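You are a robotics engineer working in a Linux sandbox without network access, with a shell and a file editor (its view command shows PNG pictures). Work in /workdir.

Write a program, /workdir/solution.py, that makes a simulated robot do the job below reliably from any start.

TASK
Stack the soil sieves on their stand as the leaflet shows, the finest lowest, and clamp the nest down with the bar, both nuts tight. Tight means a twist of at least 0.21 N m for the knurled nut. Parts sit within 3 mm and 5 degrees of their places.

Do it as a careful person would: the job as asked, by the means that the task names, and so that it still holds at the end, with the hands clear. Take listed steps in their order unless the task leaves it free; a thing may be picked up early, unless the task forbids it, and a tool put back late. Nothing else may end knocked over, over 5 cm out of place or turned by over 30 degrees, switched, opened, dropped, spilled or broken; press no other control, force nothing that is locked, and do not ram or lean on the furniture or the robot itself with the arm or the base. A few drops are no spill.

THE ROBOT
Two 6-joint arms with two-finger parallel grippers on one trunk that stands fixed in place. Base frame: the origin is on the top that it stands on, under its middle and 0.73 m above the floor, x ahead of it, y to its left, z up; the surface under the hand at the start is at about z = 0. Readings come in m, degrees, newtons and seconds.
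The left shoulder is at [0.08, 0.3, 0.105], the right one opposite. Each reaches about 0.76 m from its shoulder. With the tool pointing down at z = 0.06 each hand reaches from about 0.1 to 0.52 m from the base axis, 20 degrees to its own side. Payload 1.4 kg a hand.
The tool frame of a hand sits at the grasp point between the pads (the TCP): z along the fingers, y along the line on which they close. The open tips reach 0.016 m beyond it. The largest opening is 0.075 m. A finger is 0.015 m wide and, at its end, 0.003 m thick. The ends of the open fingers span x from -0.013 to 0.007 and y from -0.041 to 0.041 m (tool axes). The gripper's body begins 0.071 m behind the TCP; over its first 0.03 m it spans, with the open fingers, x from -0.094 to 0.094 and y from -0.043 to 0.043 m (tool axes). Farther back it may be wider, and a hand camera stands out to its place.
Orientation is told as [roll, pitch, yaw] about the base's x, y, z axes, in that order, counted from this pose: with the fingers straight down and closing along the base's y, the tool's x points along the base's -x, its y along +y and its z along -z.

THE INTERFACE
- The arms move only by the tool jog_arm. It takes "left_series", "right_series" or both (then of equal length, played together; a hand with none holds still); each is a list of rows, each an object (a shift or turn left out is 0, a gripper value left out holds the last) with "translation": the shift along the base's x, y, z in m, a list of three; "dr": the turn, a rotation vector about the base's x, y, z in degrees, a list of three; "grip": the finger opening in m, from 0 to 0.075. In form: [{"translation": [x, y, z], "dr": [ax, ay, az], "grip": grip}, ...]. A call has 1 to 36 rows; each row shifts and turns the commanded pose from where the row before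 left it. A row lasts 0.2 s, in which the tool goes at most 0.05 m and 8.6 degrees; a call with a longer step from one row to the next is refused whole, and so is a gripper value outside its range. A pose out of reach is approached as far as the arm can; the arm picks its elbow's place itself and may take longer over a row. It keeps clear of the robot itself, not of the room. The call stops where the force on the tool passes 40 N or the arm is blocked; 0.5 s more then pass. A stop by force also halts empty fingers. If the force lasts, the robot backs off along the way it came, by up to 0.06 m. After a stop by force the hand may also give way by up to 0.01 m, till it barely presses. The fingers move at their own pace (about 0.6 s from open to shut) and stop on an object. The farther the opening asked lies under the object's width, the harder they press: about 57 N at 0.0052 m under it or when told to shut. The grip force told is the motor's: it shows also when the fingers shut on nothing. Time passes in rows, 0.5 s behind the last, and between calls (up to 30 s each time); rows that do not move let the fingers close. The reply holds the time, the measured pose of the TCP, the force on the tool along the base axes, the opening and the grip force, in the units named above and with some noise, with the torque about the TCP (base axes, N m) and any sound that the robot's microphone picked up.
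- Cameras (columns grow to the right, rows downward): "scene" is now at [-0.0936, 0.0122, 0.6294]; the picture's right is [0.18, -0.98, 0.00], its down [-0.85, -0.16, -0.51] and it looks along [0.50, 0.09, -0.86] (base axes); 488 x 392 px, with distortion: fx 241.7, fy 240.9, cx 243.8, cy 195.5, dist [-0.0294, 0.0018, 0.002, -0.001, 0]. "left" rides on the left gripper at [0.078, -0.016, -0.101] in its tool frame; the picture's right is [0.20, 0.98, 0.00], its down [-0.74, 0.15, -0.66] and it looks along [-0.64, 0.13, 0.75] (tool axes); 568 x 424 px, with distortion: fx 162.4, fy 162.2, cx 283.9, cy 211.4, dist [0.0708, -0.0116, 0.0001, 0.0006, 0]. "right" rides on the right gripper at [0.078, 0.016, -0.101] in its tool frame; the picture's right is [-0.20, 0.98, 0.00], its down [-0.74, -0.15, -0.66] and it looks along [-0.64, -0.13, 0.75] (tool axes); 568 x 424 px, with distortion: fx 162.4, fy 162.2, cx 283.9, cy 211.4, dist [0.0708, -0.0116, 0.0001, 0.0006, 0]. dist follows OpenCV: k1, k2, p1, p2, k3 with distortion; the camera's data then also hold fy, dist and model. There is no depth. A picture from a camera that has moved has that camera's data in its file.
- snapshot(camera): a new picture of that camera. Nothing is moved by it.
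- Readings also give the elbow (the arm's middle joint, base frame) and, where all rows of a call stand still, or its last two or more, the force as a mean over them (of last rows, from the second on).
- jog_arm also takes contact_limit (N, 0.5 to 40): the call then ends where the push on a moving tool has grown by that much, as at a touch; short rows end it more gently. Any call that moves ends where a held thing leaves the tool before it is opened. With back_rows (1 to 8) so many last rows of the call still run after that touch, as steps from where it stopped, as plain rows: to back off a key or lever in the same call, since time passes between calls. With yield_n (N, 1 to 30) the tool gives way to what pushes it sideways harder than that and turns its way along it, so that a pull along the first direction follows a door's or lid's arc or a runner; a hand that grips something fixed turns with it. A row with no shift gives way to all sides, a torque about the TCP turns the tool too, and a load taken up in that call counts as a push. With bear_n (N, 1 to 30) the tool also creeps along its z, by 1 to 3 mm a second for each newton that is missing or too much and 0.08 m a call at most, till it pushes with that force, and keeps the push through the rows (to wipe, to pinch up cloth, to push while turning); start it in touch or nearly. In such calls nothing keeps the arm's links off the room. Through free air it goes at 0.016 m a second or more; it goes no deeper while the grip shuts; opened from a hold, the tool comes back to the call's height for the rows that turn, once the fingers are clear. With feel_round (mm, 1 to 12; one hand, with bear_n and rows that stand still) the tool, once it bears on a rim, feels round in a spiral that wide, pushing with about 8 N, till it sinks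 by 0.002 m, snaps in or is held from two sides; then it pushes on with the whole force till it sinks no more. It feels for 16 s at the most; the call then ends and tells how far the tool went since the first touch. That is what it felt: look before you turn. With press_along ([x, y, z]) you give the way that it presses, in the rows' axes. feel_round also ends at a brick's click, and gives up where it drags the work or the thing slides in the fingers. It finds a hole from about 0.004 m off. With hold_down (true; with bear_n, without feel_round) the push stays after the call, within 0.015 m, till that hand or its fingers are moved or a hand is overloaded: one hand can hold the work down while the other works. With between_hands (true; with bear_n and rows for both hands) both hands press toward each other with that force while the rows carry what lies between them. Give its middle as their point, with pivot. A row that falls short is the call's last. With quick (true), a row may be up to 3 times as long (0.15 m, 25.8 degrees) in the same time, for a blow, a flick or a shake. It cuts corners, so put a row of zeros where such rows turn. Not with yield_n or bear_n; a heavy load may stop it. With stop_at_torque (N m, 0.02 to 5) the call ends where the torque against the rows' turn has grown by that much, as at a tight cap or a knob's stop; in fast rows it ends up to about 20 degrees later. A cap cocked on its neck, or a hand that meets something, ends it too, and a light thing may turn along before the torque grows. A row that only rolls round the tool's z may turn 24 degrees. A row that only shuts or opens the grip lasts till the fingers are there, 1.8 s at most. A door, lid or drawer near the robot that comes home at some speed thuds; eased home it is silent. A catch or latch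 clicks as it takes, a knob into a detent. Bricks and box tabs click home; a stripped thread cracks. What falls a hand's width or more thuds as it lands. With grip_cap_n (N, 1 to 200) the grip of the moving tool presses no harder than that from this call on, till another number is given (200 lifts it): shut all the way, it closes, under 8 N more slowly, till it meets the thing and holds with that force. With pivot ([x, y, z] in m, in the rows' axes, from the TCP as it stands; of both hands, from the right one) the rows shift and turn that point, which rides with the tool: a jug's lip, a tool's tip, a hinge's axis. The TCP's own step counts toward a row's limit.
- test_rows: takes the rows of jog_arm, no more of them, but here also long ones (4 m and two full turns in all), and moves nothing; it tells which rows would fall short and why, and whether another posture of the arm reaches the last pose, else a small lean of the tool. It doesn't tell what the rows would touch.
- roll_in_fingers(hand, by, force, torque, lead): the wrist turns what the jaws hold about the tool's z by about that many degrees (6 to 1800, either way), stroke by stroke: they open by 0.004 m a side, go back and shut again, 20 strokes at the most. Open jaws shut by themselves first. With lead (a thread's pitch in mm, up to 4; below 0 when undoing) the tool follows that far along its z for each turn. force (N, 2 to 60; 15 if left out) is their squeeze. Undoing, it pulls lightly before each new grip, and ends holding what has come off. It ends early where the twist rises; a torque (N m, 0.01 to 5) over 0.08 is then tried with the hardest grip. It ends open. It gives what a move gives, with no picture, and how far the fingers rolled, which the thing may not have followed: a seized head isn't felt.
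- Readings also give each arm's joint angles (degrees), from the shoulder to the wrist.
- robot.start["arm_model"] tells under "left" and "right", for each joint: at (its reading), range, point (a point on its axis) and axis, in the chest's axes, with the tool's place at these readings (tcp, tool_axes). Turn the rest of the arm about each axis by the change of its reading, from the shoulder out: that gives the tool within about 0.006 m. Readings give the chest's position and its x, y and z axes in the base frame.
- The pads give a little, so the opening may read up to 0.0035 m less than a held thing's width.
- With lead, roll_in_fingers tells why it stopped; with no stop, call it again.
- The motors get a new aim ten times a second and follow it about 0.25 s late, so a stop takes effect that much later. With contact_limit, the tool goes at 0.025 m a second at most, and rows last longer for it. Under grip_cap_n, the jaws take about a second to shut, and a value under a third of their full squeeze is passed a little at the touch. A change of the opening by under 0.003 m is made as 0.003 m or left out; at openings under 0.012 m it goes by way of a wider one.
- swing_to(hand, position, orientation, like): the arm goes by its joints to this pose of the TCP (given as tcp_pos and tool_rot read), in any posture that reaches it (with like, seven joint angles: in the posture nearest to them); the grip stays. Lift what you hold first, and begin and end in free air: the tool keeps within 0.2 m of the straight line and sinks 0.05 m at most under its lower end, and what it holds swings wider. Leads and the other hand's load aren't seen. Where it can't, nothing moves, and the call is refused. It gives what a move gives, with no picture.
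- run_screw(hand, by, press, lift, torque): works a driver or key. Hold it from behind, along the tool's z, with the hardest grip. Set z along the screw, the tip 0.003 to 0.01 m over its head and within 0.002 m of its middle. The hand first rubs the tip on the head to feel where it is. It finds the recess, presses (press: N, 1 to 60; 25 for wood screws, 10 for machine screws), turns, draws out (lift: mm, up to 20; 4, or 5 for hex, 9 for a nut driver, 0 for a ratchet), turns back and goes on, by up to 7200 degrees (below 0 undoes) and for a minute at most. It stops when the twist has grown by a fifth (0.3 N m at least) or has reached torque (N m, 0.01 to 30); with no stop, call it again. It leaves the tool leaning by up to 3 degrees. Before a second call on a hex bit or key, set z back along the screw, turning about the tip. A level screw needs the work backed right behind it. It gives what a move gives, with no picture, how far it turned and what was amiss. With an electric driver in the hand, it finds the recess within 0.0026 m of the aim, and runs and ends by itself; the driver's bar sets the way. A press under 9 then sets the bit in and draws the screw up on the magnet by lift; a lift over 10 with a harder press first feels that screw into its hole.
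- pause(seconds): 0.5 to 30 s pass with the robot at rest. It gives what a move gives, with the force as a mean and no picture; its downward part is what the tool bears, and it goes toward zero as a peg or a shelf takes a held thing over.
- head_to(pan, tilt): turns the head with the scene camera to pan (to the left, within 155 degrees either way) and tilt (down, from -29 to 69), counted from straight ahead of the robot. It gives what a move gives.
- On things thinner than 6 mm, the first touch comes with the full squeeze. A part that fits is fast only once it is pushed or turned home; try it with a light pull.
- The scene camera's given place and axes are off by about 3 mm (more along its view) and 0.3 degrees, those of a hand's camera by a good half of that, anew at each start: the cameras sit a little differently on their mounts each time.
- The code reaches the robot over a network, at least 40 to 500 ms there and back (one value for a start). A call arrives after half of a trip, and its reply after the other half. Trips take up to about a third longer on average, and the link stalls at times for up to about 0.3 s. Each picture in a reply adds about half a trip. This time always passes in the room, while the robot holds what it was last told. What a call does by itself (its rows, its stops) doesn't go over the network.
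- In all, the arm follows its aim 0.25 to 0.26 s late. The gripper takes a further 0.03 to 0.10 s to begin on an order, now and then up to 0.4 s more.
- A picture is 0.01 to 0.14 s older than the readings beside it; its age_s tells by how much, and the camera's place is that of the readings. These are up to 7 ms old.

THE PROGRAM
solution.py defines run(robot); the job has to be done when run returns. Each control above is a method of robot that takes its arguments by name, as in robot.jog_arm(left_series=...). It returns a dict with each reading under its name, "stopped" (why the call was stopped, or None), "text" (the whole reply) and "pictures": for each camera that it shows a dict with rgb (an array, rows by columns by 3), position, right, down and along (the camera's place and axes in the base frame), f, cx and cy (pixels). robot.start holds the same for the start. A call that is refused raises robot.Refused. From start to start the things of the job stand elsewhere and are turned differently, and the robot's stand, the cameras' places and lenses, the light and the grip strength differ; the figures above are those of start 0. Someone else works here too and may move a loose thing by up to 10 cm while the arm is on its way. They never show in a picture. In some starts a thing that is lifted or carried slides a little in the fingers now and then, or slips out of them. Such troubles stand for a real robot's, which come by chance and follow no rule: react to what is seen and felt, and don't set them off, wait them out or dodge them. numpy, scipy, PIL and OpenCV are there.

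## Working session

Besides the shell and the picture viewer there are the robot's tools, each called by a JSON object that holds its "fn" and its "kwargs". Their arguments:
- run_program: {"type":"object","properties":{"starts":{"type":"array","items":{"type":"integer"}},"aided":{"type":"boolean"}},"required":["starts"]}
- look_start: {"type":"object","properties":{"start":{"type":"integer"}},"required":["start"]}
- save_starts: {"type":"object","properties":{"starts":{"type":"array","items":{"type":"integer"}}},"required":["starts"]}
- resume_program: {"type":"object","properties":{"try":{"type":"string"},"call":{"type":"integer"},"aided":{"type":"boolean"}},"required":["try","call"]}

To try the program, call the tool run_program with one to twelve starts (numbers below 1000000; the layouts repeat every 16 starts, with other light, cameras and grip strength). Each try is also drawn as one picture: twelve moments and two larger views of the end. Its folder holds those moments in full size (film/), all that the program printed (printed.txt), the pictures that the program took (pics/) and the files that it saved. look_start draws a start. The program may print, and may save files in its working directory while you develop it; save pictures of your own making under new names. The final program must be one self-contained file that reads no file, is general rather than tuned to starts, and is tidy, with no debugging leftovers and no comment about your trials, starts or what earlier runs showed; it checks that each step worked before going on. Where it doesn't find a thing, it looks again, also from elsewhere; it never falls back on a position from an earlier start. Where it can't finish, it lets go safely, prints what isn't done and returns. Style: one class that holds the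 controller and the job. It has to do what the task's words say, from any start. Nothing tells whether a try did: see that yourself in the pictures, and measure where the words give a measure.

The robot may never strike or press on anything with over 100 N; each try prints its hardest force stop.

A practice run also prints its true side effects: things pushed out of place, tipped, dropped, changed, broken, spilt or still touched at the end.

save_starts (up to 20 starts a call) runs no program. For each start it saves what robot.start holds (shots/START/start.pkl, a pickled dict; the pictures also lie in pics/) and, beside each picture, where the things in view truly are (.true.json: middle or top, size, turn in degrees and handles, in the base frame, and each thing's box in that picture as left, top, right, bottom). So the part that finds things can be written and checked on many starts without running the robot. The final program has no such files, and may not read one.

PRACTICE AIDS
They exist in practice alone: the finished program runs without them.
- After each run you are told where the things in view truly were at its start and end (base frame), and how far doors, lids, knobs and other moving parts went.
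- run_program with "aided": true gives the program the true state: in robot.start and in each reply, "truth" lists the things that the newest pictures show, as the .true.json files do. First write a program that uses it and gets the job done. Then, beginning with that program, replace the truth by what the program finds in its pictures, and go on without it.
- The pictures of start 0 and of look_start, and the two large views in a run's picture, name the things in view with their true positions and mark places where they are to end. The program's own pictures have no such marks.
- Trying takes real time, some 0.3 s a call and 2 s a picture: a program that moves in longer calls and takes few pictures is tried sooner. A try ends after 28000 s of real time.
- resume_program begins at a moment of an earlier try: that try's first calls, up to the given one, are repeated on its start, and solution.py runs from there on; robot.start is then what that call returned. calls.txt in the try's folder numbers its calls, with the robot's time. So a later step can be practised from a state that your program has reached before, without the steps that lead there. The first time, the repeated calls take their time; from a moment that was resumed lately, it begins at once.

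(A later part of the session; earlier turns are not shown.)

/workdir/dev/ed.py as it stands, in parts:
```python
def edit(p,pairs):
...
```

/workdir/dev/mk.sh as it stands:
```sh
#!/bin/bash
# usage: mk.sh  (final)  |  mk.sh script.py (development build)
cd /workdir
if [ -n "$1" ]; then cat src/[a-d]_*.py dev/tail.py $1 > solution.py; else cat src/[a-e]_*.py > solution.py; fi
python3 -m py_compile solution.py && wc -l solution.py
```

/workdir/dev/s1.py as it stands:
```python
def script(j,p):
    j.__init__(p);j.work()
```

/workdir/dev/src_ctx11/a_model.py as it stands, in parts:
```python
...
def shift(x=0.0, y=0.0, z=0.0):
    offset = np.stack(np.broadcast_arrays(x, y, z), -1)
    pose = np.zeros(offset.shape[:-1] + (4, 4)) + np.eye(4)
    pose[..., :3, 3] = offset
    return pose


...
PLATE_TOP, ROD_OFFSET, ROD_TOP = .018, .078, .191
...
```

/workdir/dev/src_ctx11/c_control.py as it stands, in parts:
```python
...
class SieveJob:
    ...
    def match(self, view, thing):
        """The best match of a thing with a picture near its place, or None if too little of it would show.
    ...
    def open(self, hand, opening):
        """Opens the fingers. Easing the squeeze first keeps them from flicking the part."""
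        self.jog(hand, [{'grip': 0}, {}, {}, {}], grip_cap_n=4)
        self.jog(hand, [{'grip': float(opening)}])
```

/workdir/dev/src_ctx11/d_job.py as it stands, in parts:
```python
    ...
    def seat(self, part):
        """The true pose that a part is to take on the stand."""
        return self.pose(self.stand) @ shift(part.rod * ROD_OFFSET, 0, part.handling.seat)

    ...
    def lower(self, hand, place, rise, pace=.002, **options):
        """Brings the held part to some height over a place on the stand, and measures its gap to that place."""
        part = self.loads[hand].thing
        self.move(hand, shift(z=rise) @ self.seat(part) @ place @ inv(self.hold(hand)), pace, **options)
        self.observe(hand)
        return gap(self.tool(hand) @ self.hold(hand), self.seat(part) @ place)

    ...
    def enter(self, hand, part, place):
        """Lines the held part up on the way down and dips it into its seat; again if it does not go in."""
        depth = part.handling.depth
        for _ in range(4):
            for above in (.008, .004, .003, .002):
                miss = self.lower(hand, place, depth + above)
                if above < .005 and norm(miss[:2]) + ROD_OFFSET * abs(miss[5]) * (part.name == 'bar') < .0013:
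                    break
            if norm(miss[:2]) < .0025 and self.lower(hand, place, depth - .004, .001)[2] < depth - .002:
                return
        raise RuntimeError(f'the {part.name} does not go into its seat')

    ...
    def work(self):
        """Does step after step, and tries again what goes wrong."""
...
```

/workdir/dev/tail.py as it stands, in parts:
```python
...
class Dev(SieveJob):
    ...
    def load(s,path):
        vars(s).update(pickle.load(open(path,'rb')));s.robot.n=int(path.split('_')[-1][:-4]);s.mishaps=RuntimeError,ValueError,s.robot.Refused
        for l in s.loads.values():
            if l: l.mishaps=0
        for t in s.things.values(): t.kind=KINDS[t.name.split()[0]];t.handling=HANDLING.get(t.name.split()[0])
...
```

```bash
cd /workdir && cat > dev/dips.py <<'E'
import sys,glob,re,collections
C=collections.defaultdict(list)
for run in sys.argv[1:]:
  for f in sorted(glob.glob(f'/workdir/runs/{run}_*/out.txt')):
    part=None;seq=[]
    for l in open(f):
        m=re.match(r'== MARK next (fit the|put on) (\w+)',l)
        if l.startswith('== MARK next'):
            if part and seq: C[part].append((f.split('/')[-2],seq))
            part=m and m.group(2);seq=[]
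        m=re.match(r'\s+MISS at (-?\d+): \[(.*)\]',l)
        if m and part: seq.append((int(m.group(1)),[float(x) for x in m.group(2).split()]))
for p,L in C.items():
    n=collections.Counter()
    for name,seq in L:
        k=sum(1 for a,b in zip(seq,seq[1:]) if b[0]>a[0]+6)
        n[k]+=1
        if k and p in('nut','bar'): print('  ',p,name,k,[(s[1][0],s[1][1],s[1][2]) for a,s in zip(seq,seq[1:]) if s[0]<a[0]-5][:7])
    print(p,dict(n),'mean looks %.1f'%(sum(len(s) for _,s in L)/len(L)))
E
python3 dev/dips.py 033 036 040 043 044 | cut -c1-200
```

```text
pan {2: 1, 0: 47} mean looks 4.8
blue {0: 48} mean looks 4.7
green {0: 45, 4: 1, 1: 2} mean looks 5.0
yellow {0: 48} mean looks 4.5
red {0: 47} mean looks 4.4
lid {0: 47} mean looks 4.6
   bar 033_start81 1 [(0.6, 0.3, 26.5), (-0.6, 0.2, 21.3), (-0.7, -0.2, 0.4)]
   bar 040_start125 1 [(0.3, 1.0, 26.6), (-0.9, 0.0, 22.2), (-0.8, -0.1, 1.6)]
   bar 043_start150 1 [(0.9, -0.2, 26.6), (-0.5, 0.3, 23.2), (-0.5, -0.6, 9.4)]
   bar 044_start158 1 [(1.3, -0.0, 25.4), (0.3, 1.0, 20.7), (-1.0, 1.2, 0.3)]
   bar 044_start167 1 [(1.1, -0.0, 25.9), (-0.2, 1.0, 22.3), (0.7, 1.4, 10.1)]
bar {0: 40, 1: 5} mean looks 6.4
   nut 033_start79 3 [(-0.0, -0.3, 4.6), (-1.6, 0.6, 4.5), (-0.3, 1.6, 3.0), (0.2, 1.5, 1.8)]
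   nut 033_start84 1 [(-0.4, 0.9, 4.0), (-1.6, -1.3, 0.6)]
   nut 033_start84 1 [(-1.0, 0.7, 3.1), (-1.0, -2.0, 0.6)]
   nut 040_start118 1 [(-0.5, -0.3, 2.0), (-0.5, -0.3, -0.2)]
   nut 040_start118 5 [(0.3, 0.0, 2.5), (0.5, -0.3, 2.5), (0.9, -0.0, 2.1), (-0.6, 0.1, 2.5), (0.3, -0.2, 2.4), (-0.9, -0.3, 1.8)]
   nut 043_start147 1 [(-0.4, -0.5, 2.3), (0.6, -1.5, -0.1)]
   nut 043_start148 1 [(-0.1, 1.1, 2.8), (0.0, 2.2, 0.7)]
   nut 043_start152 1 [(-0.3, 1.2, 3.9), (-0.1, -1.2, -0.1)]
   nut 044_start162 3 [(-0.8, 0.2, 3.5), (-1.1, 1.1, 3.7), (-0.9, 0.3, 3.8), (0.6, -1.4, 0.2)]
   nut 044_start164 6 [(0.3, 1.1, 3.9), (-1.1, 0.2, 3.7), (-0.6, 0.3, 3.8), (-0.5, -0.1, 3.6), (0.0, 0.2, 3.7), (-0.1, -0.2, 3.8), (-0.9, -2.6, 0.0)]
   nut 044_start167 2 [(-0.1, 1.7, 2.5), (-0.2, 0.1, 3.3), (-0.3, 1.8, 0.7)]
nut {0: 79, 3: 2, 1: 6, 5: 1, 6: 1, 2: 1} mean looks 4.1
```

```bash
cd /workdir && cat > /tmp/e.py <<'E'
import sys;sys.path.insert(0,'dev')
from ed import edit
edit('src/d_job.py',[('''        """Lines the held part up on the way down and dips it into its seat; again if it does not go in."""
        depth = part.handling.depth
        for _ in range(4):
            for above in (.008, .004, .003, .002):
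                miss = self.lower(hand, place, depth + above)
                if above < .005 and norm(miss[:2]) + ROD_OFFSET * abs(miss[5]) * (part.name == 'bar') < .0013:
                    break
            if norm(miss[:2]) < .0025 and self.lower(hand, place, depth - .004, .001)[2] < depth - .002:
                return
''','''        """Lines the held part up on the way down and dips it into its seat. If it does not go in, the sighting may
        be a little off, so the next dips go round the place."""
        depth = part.handling.depth
        for aim in shift(*.0015 * np.array([(0, 0), (0, 1), (0, -1), (1, 0), (-1, 0)]).T) @ place:
            for above in (.008, .004, .003, .002):
                miss = self.lower(hand, aim, depth + above)
                if above < .005 and norm(miss[:2]) + ROD_OFFSET * abs(miss[5]) * (part.name == 'bar') < .0013:
                    break
            if norm(miss[:2]) < .0025 and self.lower(hand, aim, depth - .004, .001)[2] < depth - .002:
                return
''')])
E
python3 /tmp/e.py; cat dev/s4.py; grep -n "HANDLING" -A12 src/a_model.py | head -40; grep -n "MARK" runs/044_start164/out.txt | cut -c1-80; grep -n "MARK" runs/044_start162/out.txt | cut -c1-80
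```

```text
def script(j,p):
    j.load('/workdir/runs/040_start119/ck_205.pkl');j.now=p.start;j.until='put on nut 1';j.recover();j.work()
290:HANDLING = {name: Rec(aside=.0488, height=.031, opening=.026, width=.003, seat=PLATE_TOP + level, depth=SPIGOT)
291-            for name, level in zip(SIEVES, (.023, .051, .079, .107))}
292:HANDLING.update(pan=Rec(aside=.0488, height=.027, opening=.026, width=.003, seat=PLATE_TOP, depth=.0085),
293-                lid=Rec(aside=0, height=.0295, opening=.044, width=.0208, seat=PLATE_TOP + .135, depth=SPIGOT),
294-                bar=Rec(aside=0, height=.0185, opening=.064, width=.0377, seat=PLATE_TOP + .146, depth=.027),
295-                nut=Rec(aside=0, height=.0195, opening=.05, width=.0304, seat=ROD_TOP - .004, depth=.004))
296:LID_TOP, BAR_TOP, PITCH = HANDLING['bar'].seat, HANDLING['bar'].seat + BAR_HEIGHT, .00125
297-
298-# Grips for a nut that has fallen over, and those of them that can set it from its side onto its foot.
299-ALL_ROUND_A_NUT = [shift(z=.013 if abs(tilt - 180) > 55 else .006) @ pointing(0, tilt) @ shift(.0015, 0, -.007)
300-                   for tilt in range(60, 320, 4)]
301-UPENDING = [grip for grip in ALL_ROUND_A_NUT if round(tilt_of(grip)) in (-44, 64)]
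302-
303-# Ways to hook the shut fingertips into the bar's middle hole. Rolled like this, the hand reaches farthest.
304-HOOKS = [shift(z=.008) @ pointing(azimuth, tilt) @ turn(Z, roll) @ shift(z=-.016)
305-         for azimuth, tilt, roll in product(range(0, 180, 12), (40, 46, 52), (-90, 90))]
306-
307-# The room round the upper arm, in its own frame, that the robot keeps free of the fingers and of the rest of the hand.
308-NO_FINGERS, NO_HAND = post(.06, -.06, .264), post(.037, -.035, .264)
1:== MARK next find the parts 0 real 0 []
83:== MARK next fit the pan 26 real 198 []
137:== MARK next fit the blue 57 real 281 []
151:== MARK failed 62 real 301 []
201:== MARK next fit the green 90 real 369 []
245:== MARK next fit the yellow 115 real 434 []
289:== MARK next fit the red 140 real 499 []
335:== MARK next fit the lid 168 real 564 []
382:== MARK next fit the bar 197 real 657 []
464:== MARK next put on nut 1 250 real 830 []
538:== MARK failed 288 real 959 []
594:== MARK next run down nut 1 319 real 1072 []
750:== MARK next put on nut 2 422 real 1653 []
795:== MARK next run down nut 2 451 real 1754 []
1032:== MARK next tighten nut 1 608 real 2720 []
1081:== MARK next tighten nut 2 640 real 2946 []
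1111:== MARK next end 659 real 3002 []
1:== MARK next find the parts 0 real 0 []
82:== MARK next fit the pan 26 real 221 []
133:== MARK next fit the blue 55 real 277 []
180:== MARK next fit the green 84 real 335 []
229:== MARK next fit the yellow 113 real 401 []
279:== MARK next fit the red 143 real 466 []
325:== MARK next fit the lid 171 real 525 []
369:== MARK next fit the bar 197 real 585 []
415:== MARK next put on nut 1 225 real 664 []
459:== MARK next run down nut 1 251 real 754 []
610:== MARK next put on nut 2 351 real 1269 []
696:== MARK next run down nut 2 401 real 1415 []
918:== MARK next tighten nut 1 548 real 2234 []
958:== MARK next tighten nut 2 574 real 2356 []
991:== MARK next end 596 real 2406 []
```

```bash
cd /workdir && cat > dev/s4.py <<'E'
def script(j,p):
    j.load('/workdir/runs/044_start164/ck_250.pkl');j.now=p.start;j.until='run down nut 1';j.work()
E
dev/mk.sh dev/s4.py; sed -n 249,251p runs/044_start164/calls.txt | cut -c1-120
```

```text
1761 solution.py
249 467.8 s jog_arm
250 468.1 s snapshot
251 472.1 s jog_arm
```

{"fn": "resume_program", "kwargs": {"try": "044_start164", "call": 250}}

```text
start 164: the program ran to its end; ended at 537 s after 42 calls; force stops 0; side effects: none; picture: runs/045_start164/film.png
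truly, at the start (base frame, m): sieve stand middle [0.357, -0.117, 0.096], turned 11.0 degrees; sieve pan middle [0.614, -0.427, 0.015], turned 154.0 degrees; blue sieve middle [0.215, 0.238, 0.018], turned -92.0 degrees; green sieve middle [0.16, -0.44, 0.018], turned 81.0 degrees; yellow sieve middle [0.432, 0.094, 0.018], turned 100.0 degrees; red sieve middle [0.334, -0.305, 0.018], turned -141.0 degrees; sieve lid middle [0.257, 0.084, 0.017], turned 145.0 degrees; clamp bar middle [0.531, 0.288, 0.008], turned -29.0 degrees; knurled nut middle [0.289, -0.466, 0.01], turned -65.0 degrees; knurled nut middle [0.354, -0.527, 0.01], turned 152.0 degrees; sieve leaflet middle [0.611, -0.03, 0.133], turned -90.0 degrees; soil bag packet middle [0.64, -0.6, 0.025], turned -86.0 degrees
truly, at the end (base frame, m): sieve stand middle [0.357, -0.117, 0.096], turned 11.0 degrees; sieve pan middle [0.358, -0.117, 0.033], turned -161.0 degrees; blue sieve middle [0.357, -0.117, 0.059], turned -75.0 degrees; green sieve middle [0.356, -0.116, 0.087], turned 164.0 degrees; yellow sieve middle [0.357, -0.117, 0.115], turned 83.0 degrees; red sieve middle [0.358, -0.116, 0.143], turned -105.0 degrees; sieve lid middle [0.357, -0.116, 0.169], turned 114.0 degrees; clamp bar middle [0.357, -0.117, 0.172], turned -169.0 degrees; knurled nut middle [0.289, -0.466, 0.01], turned -65.0 degrees; knurled nut middle [0.28, -0.133, 0.197], turned 172.0 degrees; sieve leaflet middle [0.611, -0.03, 0.133], turned -90.0 degrees
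real 142 s, 292 calls
```

```bash
cd /workdir; grep "MISS\|Could\|SEAT" runs/045_start164/out.txt; sed -n 140,359p src/a_model.py
```

```text
   MISS at 12: [-0.4 -0.6 12.1 -0.3  0.3  0.2]
   MISS at 8: [-0.6  0.8  7.2 -0.1 -0.1  0.4]
   MISS at 0: [ 0.2  0.8  3.6  0.7 -0.5  0.1]
   MISS at 12: [0.9 0.8 9.5 0.4 0.2 0.3]
   MISS at 8: [-0.6  0.4  7.4 -0.   0.5  0. ]
   MISS at 0: [-0.5  1.   3.8  0.4 -0.3 -0.1]
   MISS at 12: [-1.   1.7 10.8  0.1  0.1 -0.2]
   MISS at 8: [-1.6  0.1  6.9 -0.2  0.5 -0.1]
   MISS at 7: [-1.5  0.4  6.8 -0.2  0.5 -0.1]
   MISS at 6: [ 0.1  0.2  6.9 -0.   0.1 -0.2]
   MISS at 0: [-0.8 -1.  -0.  -0.2  0.2  0.2]
   SEAT nut 1 [-0.5 -0.5 -0.1] 0.1

def beads(*strings):
    """Spheres (x, y, z, radius), from strings of them given by the first, the last and their number."""
    return np.vstack([np.linspace(*string) for string in strings])


ARM_SPHERES = (beads(((0, 0, .03, .036), (0, 0, .264, .05), 5)),
               beads(((.04, 0, .06, .045), (.245, 0, .06, .045), 5)),
               beads(((.02, 0, -.04, .035), (.075, 0, -.074, .035), 2),
                     ((-.015, 0, -.074, .03), (.04, 0, -.074, .035), 2)))
HAND_SPHERES = beads(*[((-.002, y, z, .013), (-.085, y, z, .013), 6) for y in (-.029, 0, .029) for z in (-.061, -.077)],
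                     ((-.044, 0, -.105, .032), (-.044, 0, -.17, .035), 3),
                     ((-.01, 0, -.12, .015), (.06, 0, -.115, .015), 4))
FINGER_SPHERES = beads(((.004, .001, .009, .004), (.001, .011, -.04, .011), 6),
                       ((-.004, .001, .012, .004), (-.024, .003, -.017, .006), 4),
                       ((-.016, .007, -.03, .009), (-.05, .01, -.045, .011), 3),
                       ((-.038, .006, -.03, .007), (-.084, .011, -.055, .011), 4))
# Cuts across a finger: the z of each, the finger's thickness there, and the x of its two edges.
FINGER_SECTIONS = ((.012, .003, .008, -.004), (.016, .003, -.002, -.005), (-.015, .0075, .009, -.028),
                   (-.056, .026, .009, -.095), (-.07, .026, .01, -.097))


def hand_spheres(hand, opening):
    """The fingers' spheres and those of the rest of the hand, in the tool's frame."""
    finger, camera = FINGER_SPHERES + [0, opening / 2, 0, 0], [.088, -.018 * SIDE[hand], -.11, .023]
    return np.vstack([finger, finger * [1, -1, 1, 1]]), np.vstack([HAND_SPHERES, camera])


def arm_spheres(shoulder, q):
    return np.concatenate([placed_spheres(*pair) for pair in zip(links(shoulder, q), ARM_SPHERES)], -2)


def placed_spheres(pose, spheres):
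    centres = carry(pose, spheres[:, :3])
    return np.concatenate([centres, np.broadcast_to(spheres[:, 3:], centres.shape[:-1] + (1,))], -1)


# --------------------------------------------------------------------------------------- the things

PLATE_TOP, ROD_OFFSET, ROD_TOP = .018, .078, .191
RIM_RADIUS, SPIGOT, BAR_HEIGHT, NUT_HEIGHT = .05, .007, .016, .02
SPIGOT_PROFILE = [(.0443, 0), (.0443, SPIGOT), (RIM_RADIUS, SPIGOT)]
SIEVES = ('blue', 'green', 'yellow', 'red')  # from the finest up, as on the leaflet
LEANING = [(height, yaw, 0, pitch) for height, pitch in ((.026, 35), (.04, 60)) for yaw in range(0, 360, 30)]

# Red, green and blue as they look where the table is 140, 140, 140; the fourth number marks bare metal.
TABLE, BLACK, STEEL, MESH = np.array([(140, 140, 140, 0), (50, 50, 50, 0), (158, 158, 153, 1), (140, 135, 128, 0)])
PLATE, WHITE, PAPER, CARD = np.array([(197, 189, 178, 0), (215, 208, 200, 0), (250, 246, 245, 0), (125, 95, 65, 0)])
PAINT = dict(zip(SIEVES, np.array([(50, 76, 145, 0), (48, 110, 66, 0), (196, 165, 45, 0), (175, 56, 50, 0)])))


def lathe(profile, colours, x=0.0):
    """The faces of a round body with a profile of (radius, height) corners."""
    return [('wall' if a[0] == b[0] else 'disc', (x, 0.0), a, b, colour)
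            for a, b, colour in zip(profile, profile[1:], colours)]


def shelter(radius, height):
    """The space under a round body, which lies in its shadow."""
    return [('shadow', (0.0, 0.0), (radius, height), (0, height), None)]


def block(low, high, colour):
    return [('box', (0.0, 0.0), low, high, colour)]


def raised(faces, x, y, z):
    """The same faces at another place."""
    return [(kind, xy, tuple(np.add(a, (x, y, z))), tuple(np.add(b, (x, y, z))), colour) if kind == 'box' else
            (kind, (xy[0] + x, xy[1] + y), (a[0], a[1] + z), (b[0], b[1] + z), colour)
            for kind, xy, a, b, colour in faces]


def post(radius, bottom, top, x=0.0):
    """A solid cylinder, as its pose and its half sizes."""
    return shift(x, 0, (bottom + top) / 2), np.array([radius, (top - bottom) / 2])


def slab(low, high):
    """A solid box, as its pose and its half sizes."""
    return shift(*np.add(low, high) / 2), np.subtract(high, low) / 2


def model(faces, solids, yaws=(0,), pitch=0, fallen=(), blur=.25):
    """A kind of thing: the faces that it shows, the solids that it fills, the ways in which it rests on the table as
    (z, yaw, roll, pitch), as it belongs and after a fall, and by how many pixels its drawing may be off."""
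    return Rec(faces=faces, solids=solids, size=solids[0][1].max(),
               upright=[(0, yaw, 0, pitch) for yaw in yaws], fallen=list(fallen), blur=blur)


def stand_model():
    faces = block((-.1, -.0678, .0013), (.1, .0678, .017), PLATE)
    faces += lathe([(.0527, PLATE_TOP), (.0527, .025), (.0575, .025), (.0575, PLATE_TOP)], [BLACK * 1.2] * 3)
    solids = [slab((-.1, -.068, 0), (.1, .068, PLATE_TOP)), post(.057, 0, .025)]
    for x in (-ROD_OFFSET, ROD_OFFSET):
        faces += lathe([(.004, .022), (.004, ROD_TOP), (0, ROD_TOP)], [STEEL] * 2, x)
        solids.append(post(.004, 0, ROD_TOP, x))
    return model(faces, solids, range(0, 180, 12))


def pan_model():
    profile = [(RIM_RADIUS, .0012), (RIM_RADIUS, .03), (.0475, .03), (.0475, .0045), (0, .0045)]
    faces = lathe(profile, [.92 * WHITE, WHITE, 1.05 * WHITE, .84 * WHITE])
    return model(faces, [post(RIM_RADIUS, 0, .03)], fallen=[(.03, 0, 0, 180), *LEANING])


def sieve_model(paint):
    profile = SPIGOT_PROFILE + [(RIM_RADIUS, .035), (.0474, .035), (.0474, .0102), (.0432, .0102), (0, .0102)]
    faces = lathe(profile, [paint, paint, paint, 1.15 * paint, paint, .62 * paint, MESH]) + shelter(.0499, SPIGOT)
    return model(faces, [post(RIM_RADIUS, 0, .035)], fallen=[(.035, 0, 0, 180), *LEANING])


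def lid_model():
    profile = SPIGOT_PROFILE + [(RIM_RADIUS, .0108), (.0106, .0108), (.0106, .0327), (0, .0327)]
    faces = lathe(profile, [WHITE, WHITE, .9 * WHITE, WHITE, BLACK, BLACK]) + shelter(.0499, SPIGOT)
    return model(faces, [post(RIM_RADIUS, 0, .011), post(.0105, .011, .033)], fallen=LEANING)


def bar_model():
    faces = block((-.096, -.019, .0004), (.096, .019, .0156), STEEL)
    for x, radius, colour in ((0, .0125, STEEL * .5), (-ROD_OFFSET, .0049, BLACK), (ROD_OFFSET, .0049, BLACK)):
        faces += lathe([(radius, BAR_HEIGHT + 1e-5), (0, BAR_HEIGHT + 1e-5)], [colour], x)
    return model(faces, [slab((-.096, -.019, 0), (.096, .019, BAR_HEIGHT))], range(0, 180, 6))


def nut_model():
    profile = [(.0087, 0), (.0087, .0065), (.0162, .0065), (.0162, NUT_HEIGHT), (.0042, NUT_HEIGHT), (0, NUT_HEIGHT)]
    faces = lathe(profile, [.9 * BLACK] * 4 + [.2 * BLACK])
    faces += lathe([(.0087, 0), (.0044, 0), (0, 0)], [.9 * BLACK, .2 * BLACK])
    fallen = [(NUT_HEIGHT, 0, 0, 180)]
    fallen += [(height, yaw, 0, pitch) for height, pitch in ((.0162, 90), (.0055, 39)) for yaw in range(0, 360, 24)]
    return model(faces, [post(.016, .0065, NUT_HEIGHT), post(.0087, 0, .0065)], fallen=fallen)


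def leaflet_model():
    prop = turn(Y, -30) @ shift(.16, 0, .12), np.array([.03, .21, .12])
    solids = [slab((-.003, -.21, 0), (.003, .21, .306)), prop]
    return model(block((0, -.21, 0), (.002, .21, .305), PAPER), solids, (-6, 0, 6), 30, blur=3)


def packet_model():
    faces = block((-.055, -.08, 0), (.055, .06, .05), WHITE) + block((-.055, .06, 0), (.055, .08, .05), CARD)
    return model(faces, [slab((-.055, -.08, 0), (.055, .08, .05))], range(0, 360, 20), blur=3)


KINDS = dict({name: sieve_model(paint) for name, paint in PAINT.items()}, stand=stand_model(), pan=pan_model(),
             lid=lid_model(), bar=bar_model(), nut=nut_model(), leaflet=leaflet_model(), packet=packet_model())

# For each part: where the TCP grips it (off its middle, above its foot), the fingers' opening before and in the
# grip, the height of its seat on the stand, and how far it sinks into that seat.
HANDLING = {name: Rec(aside=.0488, height=.031, opening=.026, width=.003, seat=PLATE_TOP + level, depth=SPIGOT)
            for name, level in zip(SIEVES, (.023, .051, .079, .107))}
HANDLING.update(pan=Rec(aside=.0488, height=.027, opening=.026, width=.003, seat=PLATE_TOP, depth=.0085),
                lid=Rec(aside=0, height=.0295, opening=.044, width=.0208, seat=PLATE_TOP + .135, depth=SPIGOT),
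                bar=Rec(aside=0, height=.0185, opening=.064, width=.0377, seat=PLATE_TOP + .146, depth=.027),
                nut=Rec(aside=0, height=.0195, opening=.05, width=.0304, seat=ROD_TOP - .004, depth=.004))
LID_TOP, BAR_TOP, PITCH = HANDLING['bar'].seat, HANDLING['bar'].seat + BAR_HEIGHT, .00125

# Grips for a nut that has fallen over, and those of them that can set it from its side onto its foot.
ALL_ROUND_A_NUT = [shift(z=.013 if abs(tilt - 180) > 55 else .006) @ pointing(0, tilt) @ shift(.0015, 0, -.007)
                   for tilt in range(60, 320, 4)]
UPENDING = [grip for grip in ALL_ROUND_A_NUT if round(tilt_of(grip)) in (-44, 64)]

# Ways to hook the shut fingertips into the bar's middle hole. Rolled like this, the hand reaches farthest.
HOOKS = [shift(z=.008) @ pointing(azimuth, tilt) @ turn(Z, roll) @ shift(z=-.016)
         for azimuth, tilt, roll in product(range(0, 180, 12), (40, 46, 52), (-90, 90))]

# The room round the upper arm, in its own frame, that the robot keeps free of the fingers and of the rest of the hand.
NO_FINGERS, NO_HAND = post(.06, -.06, .264), post(.037, -.035, .264)

# The table, the wall behind it, the camera's mast and the bases of the arms.
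BENCH_WIDTH = 1.3
TABLE_TOP = slab((-1, -1, -.1), (1, 1, 0))
FIXTURES = [slab((.745, -1, 0), (1, 1, 1)), post(.06, 0, .06), (turn(Y, -12) @ shift(z=.35), np.array([.045, .35]))]
FIXTURES += [(shift(*shoulder[:2, 3]) @ pose, size) for shoulder in SHOULDER.values()
             for pose, size in (slab((-.035, -.1, 0), (.035, .1, .01)), post(.05, 0, .1))]


def righting(grip, may_lie):
    """How to pitch a held part about the line on which the fingers close to put it down: the turn that brings it
    to its rest, and the lean that it is left with, because the hand can tilt only so far over the table."""
    tilt = tilt_of(grip)
    for rest in (0, -90 * np.sign(tilt)):
        left = np.clip(tilt + rest, -26, 46) - tilt - rest
        if abs(left) < 25 or not may_lie:
            break
    return rest, left


def resting(kind, grip, pitch):
    """The pose in which a part touches the table when pitched about the line on which the fingers close."""
    pose = frame((0, 0, 0), Rotation.from_rotvec(-pitch * grip[:3, 1], degrees=True))
    return shift(z=-carry(pose, cover(kind.solids)[:, :3])[:, 2].min()) @ pose


def distance(spheres, solids):
    """The least distance between spheres and solids, which are cylinders or boxes with their half sizes."""
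    least = np.full(spheres.shape[:-2], 1.0)
    for pose, size in solids:
        local = abs((spheres[..., :3] - pose[:3, 3]) @ pose[:3, :3])
        if len(size) == 2:
            local = np.stack([np.hypot(local[..., 0], local[..., 1]), local[..., 2]], -1)
        excess = local - size
        signed = norm(np.maximum(excess, 0), axis=-1) + np.minimum(excess.max(-1), 0)
        least = np.minimum(least, (signed - spheres[..., 3]).min(-1))
    return least


def cover(solids):
    """Small spheres over the top and the bottom of solids."""
    spheres = []
    for pose, size in solids:
        half = size[[0, -2]]
        points = np.array(list(product(*[np.linspace(-h, h, int(h / .009) + 2) for h in half], (-size[-1], size[-1]))))
        if len(size) == 2:
            points[:, :2] *= (abs(points[:, :2]).max(1) / np.maximum(norm(points[:, :2], axis=1), 1e-9))[:, None]
        spheres.append(np.c_[carry(pose, points), np.zeros(len(points))])
    return np.vstack(spheres)
```

```bash
cd /workdir && dev/mk.sh && cp solution.py dev/sol_final_c.py && dev/mk.sh dev/s1.py
```

```text
1683 solution.py
1761 solution.py
```

{"fn": "run_program", "kwargs": {"starts": [168,169,170,171,172,173,174,175,176,177,178,179]}}

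```text
start 168: the program ran to its end; ended at 1052 s after 552 calls; force stops 0; side effects: none; picture: runs/046_start168/film.png
truly, at the start (base frame, m): sieve stand middle [0.264, 0.003, 0.096], turned 168.0 degrees; sieve pan middle [0.437, -0.199, 0.015], turned -71.0 degrees; blue sieve middle [0.34, 0.426, 0.018], turned -95.0 degrees; green sieve middle [0.218, -0.363, 0.018], turned 23.0 degrees; yellow sieve middle [0.375, 0.227, 0.018], turned -71.0 degrees; red sieve middle [0.216, -0.171, 0.018], turned -146.0 degrees; sieve lid middle [0.215, 0.197, 0.017], turned -85.0 degrees; clamp bar middle [0.59, 0.326, 0.008], turned 59.0 degrees; knurled nut middle [0.412, -0.418, 0.01], turned -125.0 degrees; knurled nut middle [0.383, -0.522, 0.01], turned -45.0 degrees; soil bag packet middle [0.64, -0.5, 0.025], turned -86.0 degrees; sieve leaflet middle [0.62, -0.039, 0.133], turned -90.0 degrees
truly, at the end (base frame, m): sieve stand middle [0.264, 0.003, 0.096], turned 168.0 degrees; sieve pan middle [0.264, 0.003, 0.032], turned -83.0 degrees; blue sieve middle [0.265, 0.002, 0.058], turned -164.0 degrees; green sieve middle [0.265, 0.002, 0.086], turned 11.0 degrees; yellow sieve middle [0.264, 0.001, 0.114], turned -116.0 degrees; red sieve middle [0.264, 0.002, 0.142], turned -139.0 degrees; sieve lid middle [0.265, 0.003, 0.169], turned -103.0 degrees; clamp bar middle [0.264, 0.002, 0.171], turned -12.0 degrees; knurled nut middle [0.341, -0.014, 0.19], turned -14.0 degrees; knurled nut middle [0.188, 0.019, 0.189], turned -79.0 degrees
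real 2658 s, 552 calls

start 169: the program ran to its end; ended at 1164 s after 628 calls; force stops 0; side effects: none; picture: runs/046_start169/film.png
truly, at the start (base frame, m): sieve stand middle [0.376, -0.019, 0.096], turned 9.0 degrees; sieve pan middle [0.427, -0.19, 0.015], turned -80.0 degrees; blue sieve middle [0.299, 0.362, 0.018], turned -133.0 degrees; green sieve middle [0.279, -0.448, 0.018], turned -28.0 degrees; yellow sieve middle [0.437, 0.134, 0.018], turned 89.0 degrees; red sieve middle [0.22, -0.229, 0.018], turned 70.0 degrees; sieve lid middle [0.153, 0.022, 0.017], turned 15.0 degrees; clamp bar middle [0.508, 0.307, 0.008], turned 177.0 degrees; knurled nut middle [0.511, -0.329, 0.01], turned 77.0 degrees; knurled nut middle [0.546, -0.258, 0.01], turned 133.0 degrees; soil bag packet middle [0.64, -0.5, 0.025], turned -86.0 degrees; sieve leaflet middle [0.617, -0.004, 0.133], turned -91.0 degrees
truly, at the end (base frame, m): sieve stand middle [0.376, -0.019, 0.096], turned 9.0 degrees; sieve pan middle [0.376, -0.02, 0.032], turned -58.0 degrees; blue sieve middle [0.376, -0.019, 0.058], turned -141.0 degrees; green sieve middle [0.377, -0.018, 0.086], turned 48.0 degrees; yellow sieve middle [0.376, -0.018, 0.114], turned 81.0 degrees; red sieve middle [0.376, -0.018, 0.142], turned 102.0 degrees; sieve lid middle [0.377, -0.018, 0.169], turned -19.0 degrees; clamp bar middle [0.377, -0.018, 0.171], turned -171.0 degrees; knurled nut middle [0.299, -0.031, 0.189], turned 97.0 degrees; knurled nut middle [0.453, -0.007, 0.189], turned 30.0 degrees
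real 2953 s, 628 calls

start 170: the program ran to its end; ended at 1276 s after 615 calls; force stops 0; side effects: none; picture: runs/046_start170/film.png
truly, at the start (base frame, m): sieve stand middle [0.358, 0.014, 0.096], turned -18.0 degrees; sieve pan middle [0.43, -0.172, 0.015], turned -88.0 degrees; blue sieve middle [0.319, 0.347, 0.018], turned -88.0 degrees; green sieve middle [0.225, -0.43, 0.018], turned -20.0 degrees; yellow sieve middle [0.443, 0.207, 0.018], turned -84.0 degrees; red sieve middle [0.29, -0.229, 0.018], turned 175.0 degrees; sieve lid middle [0.292, 0.18, 0.017], turned -94.0 degrees; clamp bar middle [0.526, 0.444, 0.008], turned -25.0 degrees; knurled nut middle [0.138, -0.077, 0.01], turned 147.0 degrees; knurled nut middle [0.445, -0.384, 0.01], turned -12.0 degrees; soil bag packet middle [0.64, -0.5, 0.025], turned -86.0 degrees; sieve leaflet middle [0.612, 0.011, 0.133], turned -89.0 degrees
truly, at the end (base frame, m): sieve stand middle [0.358, 0.014, 0.096], turned -18.0 degrees; sieve pan middle [0.358, 0.015, 0.032], turned -113.0 degrees; blue sieve middle [0.358, 0.014, 0.058], turned -137.0 degrees; green sieve middle [0.359, 0.015, 0.086], turned -13.0 degrees; yellow sieve middle [0.359, 0.015, 0.114], turned -115.0 degrees; red sieve middle [0.36, 0.015, 0.142], turned -174.0 degrees; sieve lid middle [0.36, 0.015, 0.169], turned -111.0 degrees; clamp bar middle [0.358, 0.015, 0.171], turned -18.0 degrees; knurled nut middle [0.284, 0.039, 0.19], turned -133.0 degrees; knurled nut middle [0.432, -0.01, 0.189], turned -135.0 degrees
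real 3153 s, 615 calls

start 171: the program ran to its end; ended at 1012 s after 535 calls; force stops 0; side effects: none; picture: runs/046_start171/film.png
truly, at the start (base frame, m): sieve stand middle [0.35, -0.032, 0.096], turned 81.0 degrees; sieve pan middle [0.431, -0.224, 0.015], turned -91.0 degrees; blue sieve middle [0.338, 0.396, 0.018], turned 1.0 degrees; green sieve middle [0.339, -0.359, 0.018], turned -99.0 degrees; yellow sieve middle [0.304, 0.152, 0.018], turned -95.0 degrees; red sieve middle [0.182, -0.189, 0.018], turned 143.0 degrees; sieve lid middle [0.164, 0.039, 0.017], turned -68.0 degrees; clamp bar middle [0.536, 0.388, 0.008], turned -69.0 degrees; knurled nut middle [0.489, -0.315, 0.01], turned -127.0 degrees; knurled nut middle [0.607, -0.306, 0.01], turned 14.0 degrees; soil bag packet middle [0.64, -0.5, 0.025], turned -86.0 degrees; sieve leaflet middle [0.62, 0.026, 0.133], turned -89.0 degrees
truly, at the end (base frame, m): sieve stand middle [0.351, -0.032, 0.096], turned 81.0 degrees; sieve pan middle [0.351, -0.032, 0.032], turned -52.0 degrees; blue sieve middle [0.351, -0.033, 0.058], turned -91.0 degrees; green sieve middle [0.351, -0.033, 0.086], turned -44.0 degrees; yellow sieve middle [0.351, -0.033, 0.114], turned -116.0 degrees; red sieve middle [0.351, -0.033, 0.142], turned 164.0 degrees; sieve lid middle [0.352, -0.033, 0.169], turned -101.0 degrees; clamp bar middle [0.351, -0.033, 0.171], turned -99.0 degrees; knurled nut middle [0.339, -0.109, 0.189], turned 124.0 degrees; knurled nut middle [0.362, 0.045, 0.19], turned 122.0 degrees
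real 2533 s, 535 calls

start 172: the program ran to its end; ended at 1114 s after 602 calls; force stops 0; side effects: none; picture: runs/046_start172/film.png
truly, at the start (base frame, m): sieve stand middle [0.342, 0.072, 0.096], turned -167.0 degrees; sieve pan middle [0.523, -0.243, 0.015], turned 81.0 degrees; blue sieve middle [0.304, 0.46, 0.018], turned 5.0 degrees; green sieve middle [0.304, -0.364, 0.018], turned -96.0 degrees; yellow sieve middle [0.415, 0.285, 0.018], turned -87.0 degrees; red sieve middle [0.182, -0.113, 0.018], turned -135.0 degrees; sieve lid middle [0.266, 0.27, 0.017], turned -176.0 degrees; clamp bar middle [0.558, 0.502, 0.008], turned 50.0 degrees; knurled nut middle [0.384, -0.095, 0.01], turned 6.0 degrees; knurled nut middle [0.505, -0.373, 0.01], turned 10.0 degrees; soil bag packet middle [0.64, -0.4, 0.025], turned -86.0 degrees; sieve leaflet middle [0.609, 0.08, 0.133], turned -90.0 degrees
truly, at the end (base frame, m): sieve stand middle [0.342, 0.072, 0.096], turned -167.0 degrees; sieve pan middle [0.342, 0.072, 0.032], turned 114.0 degrees; blue sieve middle [0.343, 0.072, 0.058], turned -42.0 degrees; green sieve middle [0.343, 0.072, 0.086], turned -69.0 degrees; yellow sieve middle [0.342, 0.071, 0.114], turned -116.0 degrees; red sieve middle [0.343, 0.072, 0.142], turned -104.0 degrees; sieve lid middle [0.342, 0.072, 0.169], turned 130.0 degrees; clamp bar middle [0.342, 0.071, 0.171], turned 13.0 degrees; knurled nut middle [0.418, 0.089, 0.19], turned 68.0 degrees; knurled nut middle [0.266, 0.055, 0.189], turned -111.0 degrees
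real 2773 s, 602 calls

start 173: the program ran to its end; ended at 1105 s after 555 calls; force stops 0; side effects: none; picture: runs/046_start173/film.png
truly, at the start (base frame, m): sieve stand middle [0.315, 0.048, 0.096], turned 87.0 degrees; sieve pan middle [0.426, -0.147, 0.015], turned 90.0 degrees; blue sieve middle [0.341, 0.431, 0.018], turned 95.0 degrees; green sieve middle [0.273, -0.333, 0.018], turned 13.0 degrees; yellow sieve middle [0.422, 0.228, 0.018], turned -87.0 degrees; red sieve middle [0.272, -0.161, 0.018], turned 112.0 degrees; sieve lid middle [0.249, 0.258, 0.017], turned -125.0 degrees; clamp bar middle [0.533, 0.461, 0.008], turned -176.0 degrees; knurled nut middle [0.386, -0.274, 0.01], turned -84.0 degrees; knurled nut middle [0.405, -0.396, 0.01], turned -21.0 degrees; soil bag packet middle [0.64, -0.4, 0.025], turned -86.0 degrees; sieve leaflet middle [0.621, 0.076, 0.133], turned -91.0 degrees
truly, at the end (base frame, m): sieve stand middle [0.315, 0.048, 0.096], turned 87.0 degrees; sieve pan middle [0.314, 0.047, 0.032], turned 145.0 degrees; blue sieve middle [0.313, 0.047, 0.058], turned -12.0 degrees; green sieve middle [0.314, 0.048, 0.086], turned 110.0 degrees; yellow sieve middle [0.315, 0.048, 0.114], turned -127.0 degrees; red sieve middle [0.314, 0.048, 0.142], turned 133.0 degrees; sieve lid middle [0.315, 0.048, 0.169], turned 172.0 degrees; clamp bar middle [0.314, 0.047, 0.171], turned 87.0 degrees; knurled nut middle [0.311, -0.03, 0.19], turned 13.0 degrees; knurled nut middle [0.319, 0.126, 0.189], turned -111.0 degrees
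real 2707 s, 555 calls

start 174: the program ran to its end; ended at 1269 s after 650 calls; force stops 0; side effects: none; picture: runs/046_start174/film.png
truly, at the start (base frame, m): sieve stand middle [0.331, -0.12, 0.096], turned -7.0 degrees; sieve pan middle [0.422, -0.344, 0.015], turned -147.0 degrees; blue sieve middle [0.186, 0.256, 0.018], turned -66.0 degrees; green sieve middle [0.358, -0.55, 0.018], turned 132.0 degrees; yellow sieve middle [0.292, 0.054, 0.018], turned 84.0 degrees; red sieve middle [0.201, -0.282, 0.018], turned -30.0 degrees; sieve lid middle [0.146, -0.016, 0.017], turned -173.0 degrees; clamp bar middle [0.534, 0.271, 0.008], turned 164.0 degrees; knurled nut middle [0.61, -0.356, 0.01], turned 174.0 degrees; knurled nut middle [0.161, -0.402, 0.01], turned -146.0 degrees; sieve leaflet middle [0.614, -0.049, 0.133], turned -89.0 degrees; soil bag packet middle [0.64, -0.6, 0.025], turned -86.0 degrees
truly, at the end (base frame, m): sieve stand middle [0.331, -0.12, 0.096], turned -7.0 degrees; sieve pan middle [0.331, -0.12, 0.032], turned -118.0 degrees; blue sieve middle [0.331, -0.12, 0.058], turned -108.0 degrees; green sieve middle [0.331, -0.12, 0.086], turned -167.0 degrees; yellow sieve middle [0.332, -0.119, 0.114], turned 67.0 degrees; red sieve middle [0.331, -0.119, 0.142], turned -64.0 degrees; sieve lid middle [0.332, -0.119, 0.169], turned 143.0 degrees; clamp bar middle [0.332, -0.119, 0.171], turned 173.0 degrees; knurled nut middle [0.409, -0.129, 0.189], turned 19.0 degrees; knurled nut middle [0.254, -0.111, 0.19], turned 3.0 degrees
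real 3277 s, 650 calls

start 175: the program ran to its end; ended at 1171 s after 579 calls; force stops 0; side effects: none; picture: runs/046_start175/film.png
truly, at the start (base frame, m): sieve stand middle [0.388, -0.111, 0.096], turned -106.0 degrees; sieve pan middle [0.474, -0.397, 0.015], turned -163.0 degrees; blue sieve middle [0.128, 0.152, 0.018], turned -71.0 degrees; green sieve middle [0.289, -0.585, 0.018], turned -177.0 degrees; yellow sieve middle [0.345, 0.088, 0.018], turned -60.0 degrees; red sieve middle [0.218, -0.274, 0.018], turned -83.0 degrees; sieve lid middle [0.134, -0.052, 0.017], turned -152.0 degrees; clamp bar middle [0.367, 0.282, 0.008], turned 76.0 degrees; knurled nut middle [0.356, -0.307, 0.01], turned 66.0 degrees; sieve leaflet middle [0.615, -0.097, 0.133], turned -89.0 degrees; soil bag packet middle [0.64, -0.6, 0.025], turned -86.0 degrees
truly, at the end (base frame, m): sieve stand middle [0.388, -0.111, 0.096], turned -106.0 degrees; sieve pan middle [0.386, -0.111, 0.032], turned -102.0 degrees; blue sieve middle [0.387, -0.111, 0.058], turned -133.0 degrees; green sieve middle [0.387, -0.111, 0.086], turned -85.0 degrees; yellow sieve middle [0.387, -0.111, 0.114], turned -76.0 degrees; red sieve middle [0.388, -0.111, 0.142], turned -32.0 degrees; sieve lid middle [0.388, -0.111, 0.169], turned 162.0 degrees; clamp bar middle [0.387, -0.111, 0.171], turned 74.0 degrees; knurled nut middle [0.366, -0.186, 0.19], turned 148.0 degrees; knurled nut middle [0.41, -0.036, 0.189], turned 16.0 degrees
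real 2916 s, 579 calls

start 176: the program ran to its end; ended at 1064 s after 545 calls; force stops 0; side effects: none; picture: runs/046_start176/film.png
truly, at the start (base frame, m): sieve stand middle [0.378, 0.066, 0.096], turned 110.0 degrees; sieve pan middle [0.417, -0.164, 0.015], turned -86.0 degrees; blue sieve middle [0.183, 0.515, 0.018], turned -82.0 degrees; green sieve middle [0.264, -0.362, 0.018], turned 160.0 degrees; yellow sieve middle [0.407, 0.345, 0.018], turned -102.0 degrees; red sieve middle [0.18, -0.127, 0.018], turned -139.0 degrees; sieve lid middle [0.156, 0.194, 0.017], turned 94.0 degrees; clamp bar middle [0.501, 0.517, 0.008], turned -153.0 degrees; knurled nut middle [0.623, -0.271, 0.01], turned -139.0 degrees; knurled nut middle [0.386, -0.397, 0.01], turned -16.0 degrees; soil bag packet middle [0.64, -0.4, 0.025], turned -86.0 degrees; sieve leaflet middle [0.624, 0.101, 0.133], turned -90.0 degrees
truly, at the end (base frame, m): sieve stand middle [0.378, 0.066, 0.096], turned 110.0 degrees; sieve pan middle [0.378, 0.065, 0.032], turned -67.0 degrees; blue sieve middle [0.378, 0.065, 0.058], turned 161.0 degrees; green sieve middle [0.378, 0.066, 0.086], turned -73.0 degrees; yellow sieve middle [0.379, 0.065, 0.114], turned -140.0 degrees; red sieve middle [0.378, 0.065, 0.142], turned -100.0 degrees; sieve lid middle [0.379, 0.065, 0.169], turned 30.0 degrees; clamp bar middle [0.379, 0.065, 0.171], turned 110.0 degrees; knurled nut middle [0.405, -0.008, 0.189], turned 161.0 degrees; knurled nut middle [0.351, 0.139, 0.189], turned 69.0 degrees
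real 2454 s, 545 calls

start 177: the program ran to its end; ended at 1135 s after 609 calls; force stops 0; side effects: none; picture: runs/046_start177/film.png
truly, at the start (base frame, m): sieve stand middle [0.384, -0.078, 0.096], turned 99.0 degrees; sieve pan middle [0.43, -0.332, 0.015], turned -105.0 degrees; blue sieve middle [0.465, 0.389, 0.018], turned 46.0 degrees; green sieve middle [0.245, -0.514, 0.018], turned 92.0 degrees; yellow sieve middle [0.473, 0.174, 0.018], turned -111.0 degrees; red sieve middle [0.246, -0.3, 0.018], turned 92.0 degrees; sieve lid middle [0.124, -0.074, 0.017], turned -95.0 degrees; clamp bar middle [0.21, 0.127, 0.008], turned -177.0 degrees; knurled nut middle [0.414, -0.539, 0.01], turned 101.0 degrees; knurled nut middle [0.45, -0.453, 0.01], turned 92.0 degrees; sieve leaflet middle [0.619, -0.144, 0.133], turned -91.0 degrees; soil bag packet middle [0.64, -0.6, 0.025], turned -86.0 degrees
truly, at the end (base frame, m): sieve stand middle [0.384, -0.078, 0.096], turned 99.0 degrees; sieve pan middle [0.383, -0.079, 0.032], turned -11.0 degrees; blue sieve middle [0.383, -0.079, 0.058], turned -20.0 degrees; green sieve middle [0.384, -0.078, 0.086], turned -140.0 degrees; yellow sieve middle [0.384, -0.078, 0.114], turned -145.0 degrees; red sieve middle [0.383, -0.077, 0.142], turned 149.0 degrees; sieve lid middle [0.383, -0.077, 0.169], turned -129.0 degrees; clamp bar middle [0.384, -0.077, 0.171], turned 99.0 degrees; knurled nut middle [0.372, -0.001, 0.189], turned 30.0 degrees; knurled nut middle [0.397, -0.155, 0.19], turned -178.0 degrees
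real 2743 s, 609 calls

start 178: the program ran to its end; ended at 1073 s after 558 calls; force stops 0; side effects: none; picture: runs/046_start178/film.png
truly, at the start (base frame, m): sieve stand middle [0.28, -0.013, 0.096], turned -176.0 degrees; sieve pan middle [0.416, -0.244, 0.015], turned -87.0 degrees; blue sieve middle [0.287, 0.361, 0.018], turned -77.0 degrees; green sieve middle [0.403, -0.509, 0.018], turned -119.0 degrees; yellow sieve middle [0.396, 0.222, 0.018], turned -90.0 degrees; red sieve middle [0.19, -0.219, 0.018], turned -102.0 degrees; sieve lid middle [0.225, 0.152, 0.017], turned -81.0 degrees; clamp bar middle [0.525, 0.39, 0.008], turned -161.0 degrees; knurled nut middle [0.328, -0.373, 0.01], turned 149.0 degrees; knurled nut middle [0.532, -0.209, 0.01], turned 11.0 degrees; sieve leaflet middle [0.611, 0.068, 0.133], turned -90.0 degrees; soil bag packet middle [0.64, -0.5, 0.025], turned -86.0 degrees
truly, at the end (base frame, m): sieve stand middle [0.28, -0.013, 0.096], turned -176.0 degrees; sieve pan middle [0.281, -0.012, 0.032], turned -67.0 degrees; blue sieve middle [0.281, -0.012, 0.058], turned -90.0 degrees; green sieve middle [0.281, -0.013, 0.086], turned -60.0 degrees; yellow sieve middle [0.282, -0.013, 0.114], turned -117.0 degrees; red sieve middle [0.281, -0.013, 0.142], turned -80.0 degrees; sieve lid middle [0.28, -0.012, 0.169], turned -101.0 degrees; clamp bar middle [0.28, -0.012, 0.171], turned -176.0 degrees; knurled nut middle [0.203, -0.019, 0.19], turned -79.0 degrees; knurled nut middle [0.358, -0.008, 0.189], turned -69.0 degrees
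real 2622 s, 558 calls

start 179: the program ran to its end; ended at 1325 s after 632 calls; force stops 0; side effects: none; picture: runs/046_start179/film.png
truly, at the start (base frame, m): sieve stand middle [0.248, -0.031, 0.096], turned 9.0 degrees; sieve pan middle [0.407, -0.205, 0.015], turned -7.0 degrees; blue sieve middle [0.252, 0.295, 0.018], turned -147.0 degrees; green sieve middle [0.24, -0.359, 0.018], turned -7.0 degrees; yellow sieve middle [0.42, 0.145, 0.018], turned 67.0 degrees; red sieve middle [0.156, -0.201, 0.018], turned 7.0 degrees; sieve lid middle [0.18, 0.133, 0.017], turned 23.0 degrees; clamp bar middle [0.579, 0.342, 0.008], turned -148.0 degrees; knurled nut middle [0.301, -0.487, 0.01], turned 52.0 degrees; knurled nut middle [0.392, -0.301, 0.01], turned -9.0 degrees; soil bag packet middle [0.64, -0.5, 0.025], turned -86.0 degrees; sieve leaflet middle [0.613, -0.03, 0.133], turned -89.0 degrees
truly, at the end (base frame, m): sieve stand middle [0.248, -0.031, 0.096], turned 9.0 degrees; sieve pan middle [0.248, -0.031, 0.032], turned 11.0 degrees; blue sieve middle [0.248, -0.031, 0.058], turned -121.0 degrees; green sieve middle [0.248, -0.031, 0.086], turned 0.0 degrees; yellow sieve middle [0.248, -0.032, 0.114], turned 56.0 degrees; red sieve middle [0.248, -0.031, 0.142], turned 27.0 degrees; sieve lid middle [0.248, -0.03, 0.169], turned 7.0 degrees; clamp bar middle [0.247, -0.031, 0.171], turned -171.0 degrees; knurled nut middle [0.171, -0.043, 0.189], turned 170.0 degrees; knurled nut middle [0.325, -0.019, 0.189], turned -74.0 degrees
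real 2882 s, 632 calls
```

```bash
cd /workdir && python3 dev/brief.py 046 | cut -c1-200 | head -60; python3 dev/dips.py 046 | cut -c1-200; grep -h "The nest is\|Not done" runs/046_*/out.txt | sort | uniq -c
```

```text
## start168 p1.1 b0.2 g0.7 y1.3 r1.7 l1.3 b0.8 n2.1 n1.3 strokes 41
   ! slide bar @195 4mm 1deg
## start169 p0.6 b0.4 g0.9 y1.2 r1.9 l0.3 b0.5 n1.6 n0.6 strokes 50
## start170 p0.5 b0.4 g0.7 y0.3 r1.0 l1.7 b0.7 n0.3 n0.8 strokes 51
## start171 p0.8 b1.2 g1.0 y1.9 r1.2 l0.8 b1.4 n1.0 n0.6 strokes 40
## start172 p0.5 b1.0 g1.6 y0.9 r1.1 l1.7 b0.9 n0.9 n0.4 strokes 44
## start173 p1.0 b0.2 g1.9 y0.2 r0.2 l0.7 b0.4 n0.2 n0.7 strokes 41
   false x1: @55 l sight blue sc 0.05 ev 281 su 2.3
   ! #55 fit the blue yet: the blue was not where it had been.
## start174 p0.6 b1.0 g0.9 y0.3 r0.5 l0.8 b1.3 n0.7 n0.4 strokes 44
   false x1: @17 r sight nut 1 sc 0.12 ev 27 su 0.2
   ! #247 fit the bar yet: the bar does not go right down.
## start175 p1.9 b0.8 g0.9 y0.2 r0.6 l0.8 b0.9 n0.6 n1.3 strokes 45
   false x1: @23 r sight blue sc 0.46 ev 24 su 0.5
   ! #66 fit the blue yet: the fingers did not close cleanly on the blue.
   ! slide blue @81 6mm 2deg
## start176 p0.4 b1.4 g0.4 y1.0 r0.5 l0.7 b0.8 n0.6 n0.6 strokes 41
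## start177 p1.5 b1.6 g2.1 y0.8 r1.0 l1.3 b1.7 n0.5 n0.4 strokes 44
## start178 p1.2 b1.3 g0.4 y1.2 r0.2 l0.7 b0.7 n0.1 n0.4 strokes 42
## start179 p1.9 b0.4 g0.9 y1.5 r0.8 l0.6 b1.3 n0.5 n0.9 strokes 44
   false x1: @29 r sight pan sc 0.09 ev 241 su 0.8
   ! #29 fit the pan yet: the pan was not where it had been.
pan {0: 12} mean looks 5.1
blue {0: 12} mean looks 5.1
green {0: 11, 1: 1} mean looks 4.7
yellow {0: 11, 1: 1} mean looks 4.7
red {0: 11, 2: 1} mean looks 5.2
lid {0: 12} mean looks 4.0
   bar 046_start174 2 [(0.1, -0.2, 22.5), (1.1, -0.7, 10.9), (0.6, 1.0, 26.1), (-0.4, -0.7, 22.2), (-1.0, -0.1, 0.7)]
   bar 046_start177 1 [(0.0, -0.3, 26.7), (0.8, -0.5, 22.7), (-0.8, 0.4, 0.6)]
bar {0: 10, 2: 1, 1: 1} mean looks 7.1
   nut 046_start169 2 [(-0.2, -0.9, 2.1), (-0.5, -1.0, 3.7), (-0.4, -0.3, 0.4)]
   nut 046_start172 1 [(0.9, -0.1, 2.4), (1.1, -0.3, 0.3)]
nut {0: 22, 2: 1, 1: 1} mean looks 3.8
     12 The nest is stacked and clamped.
```

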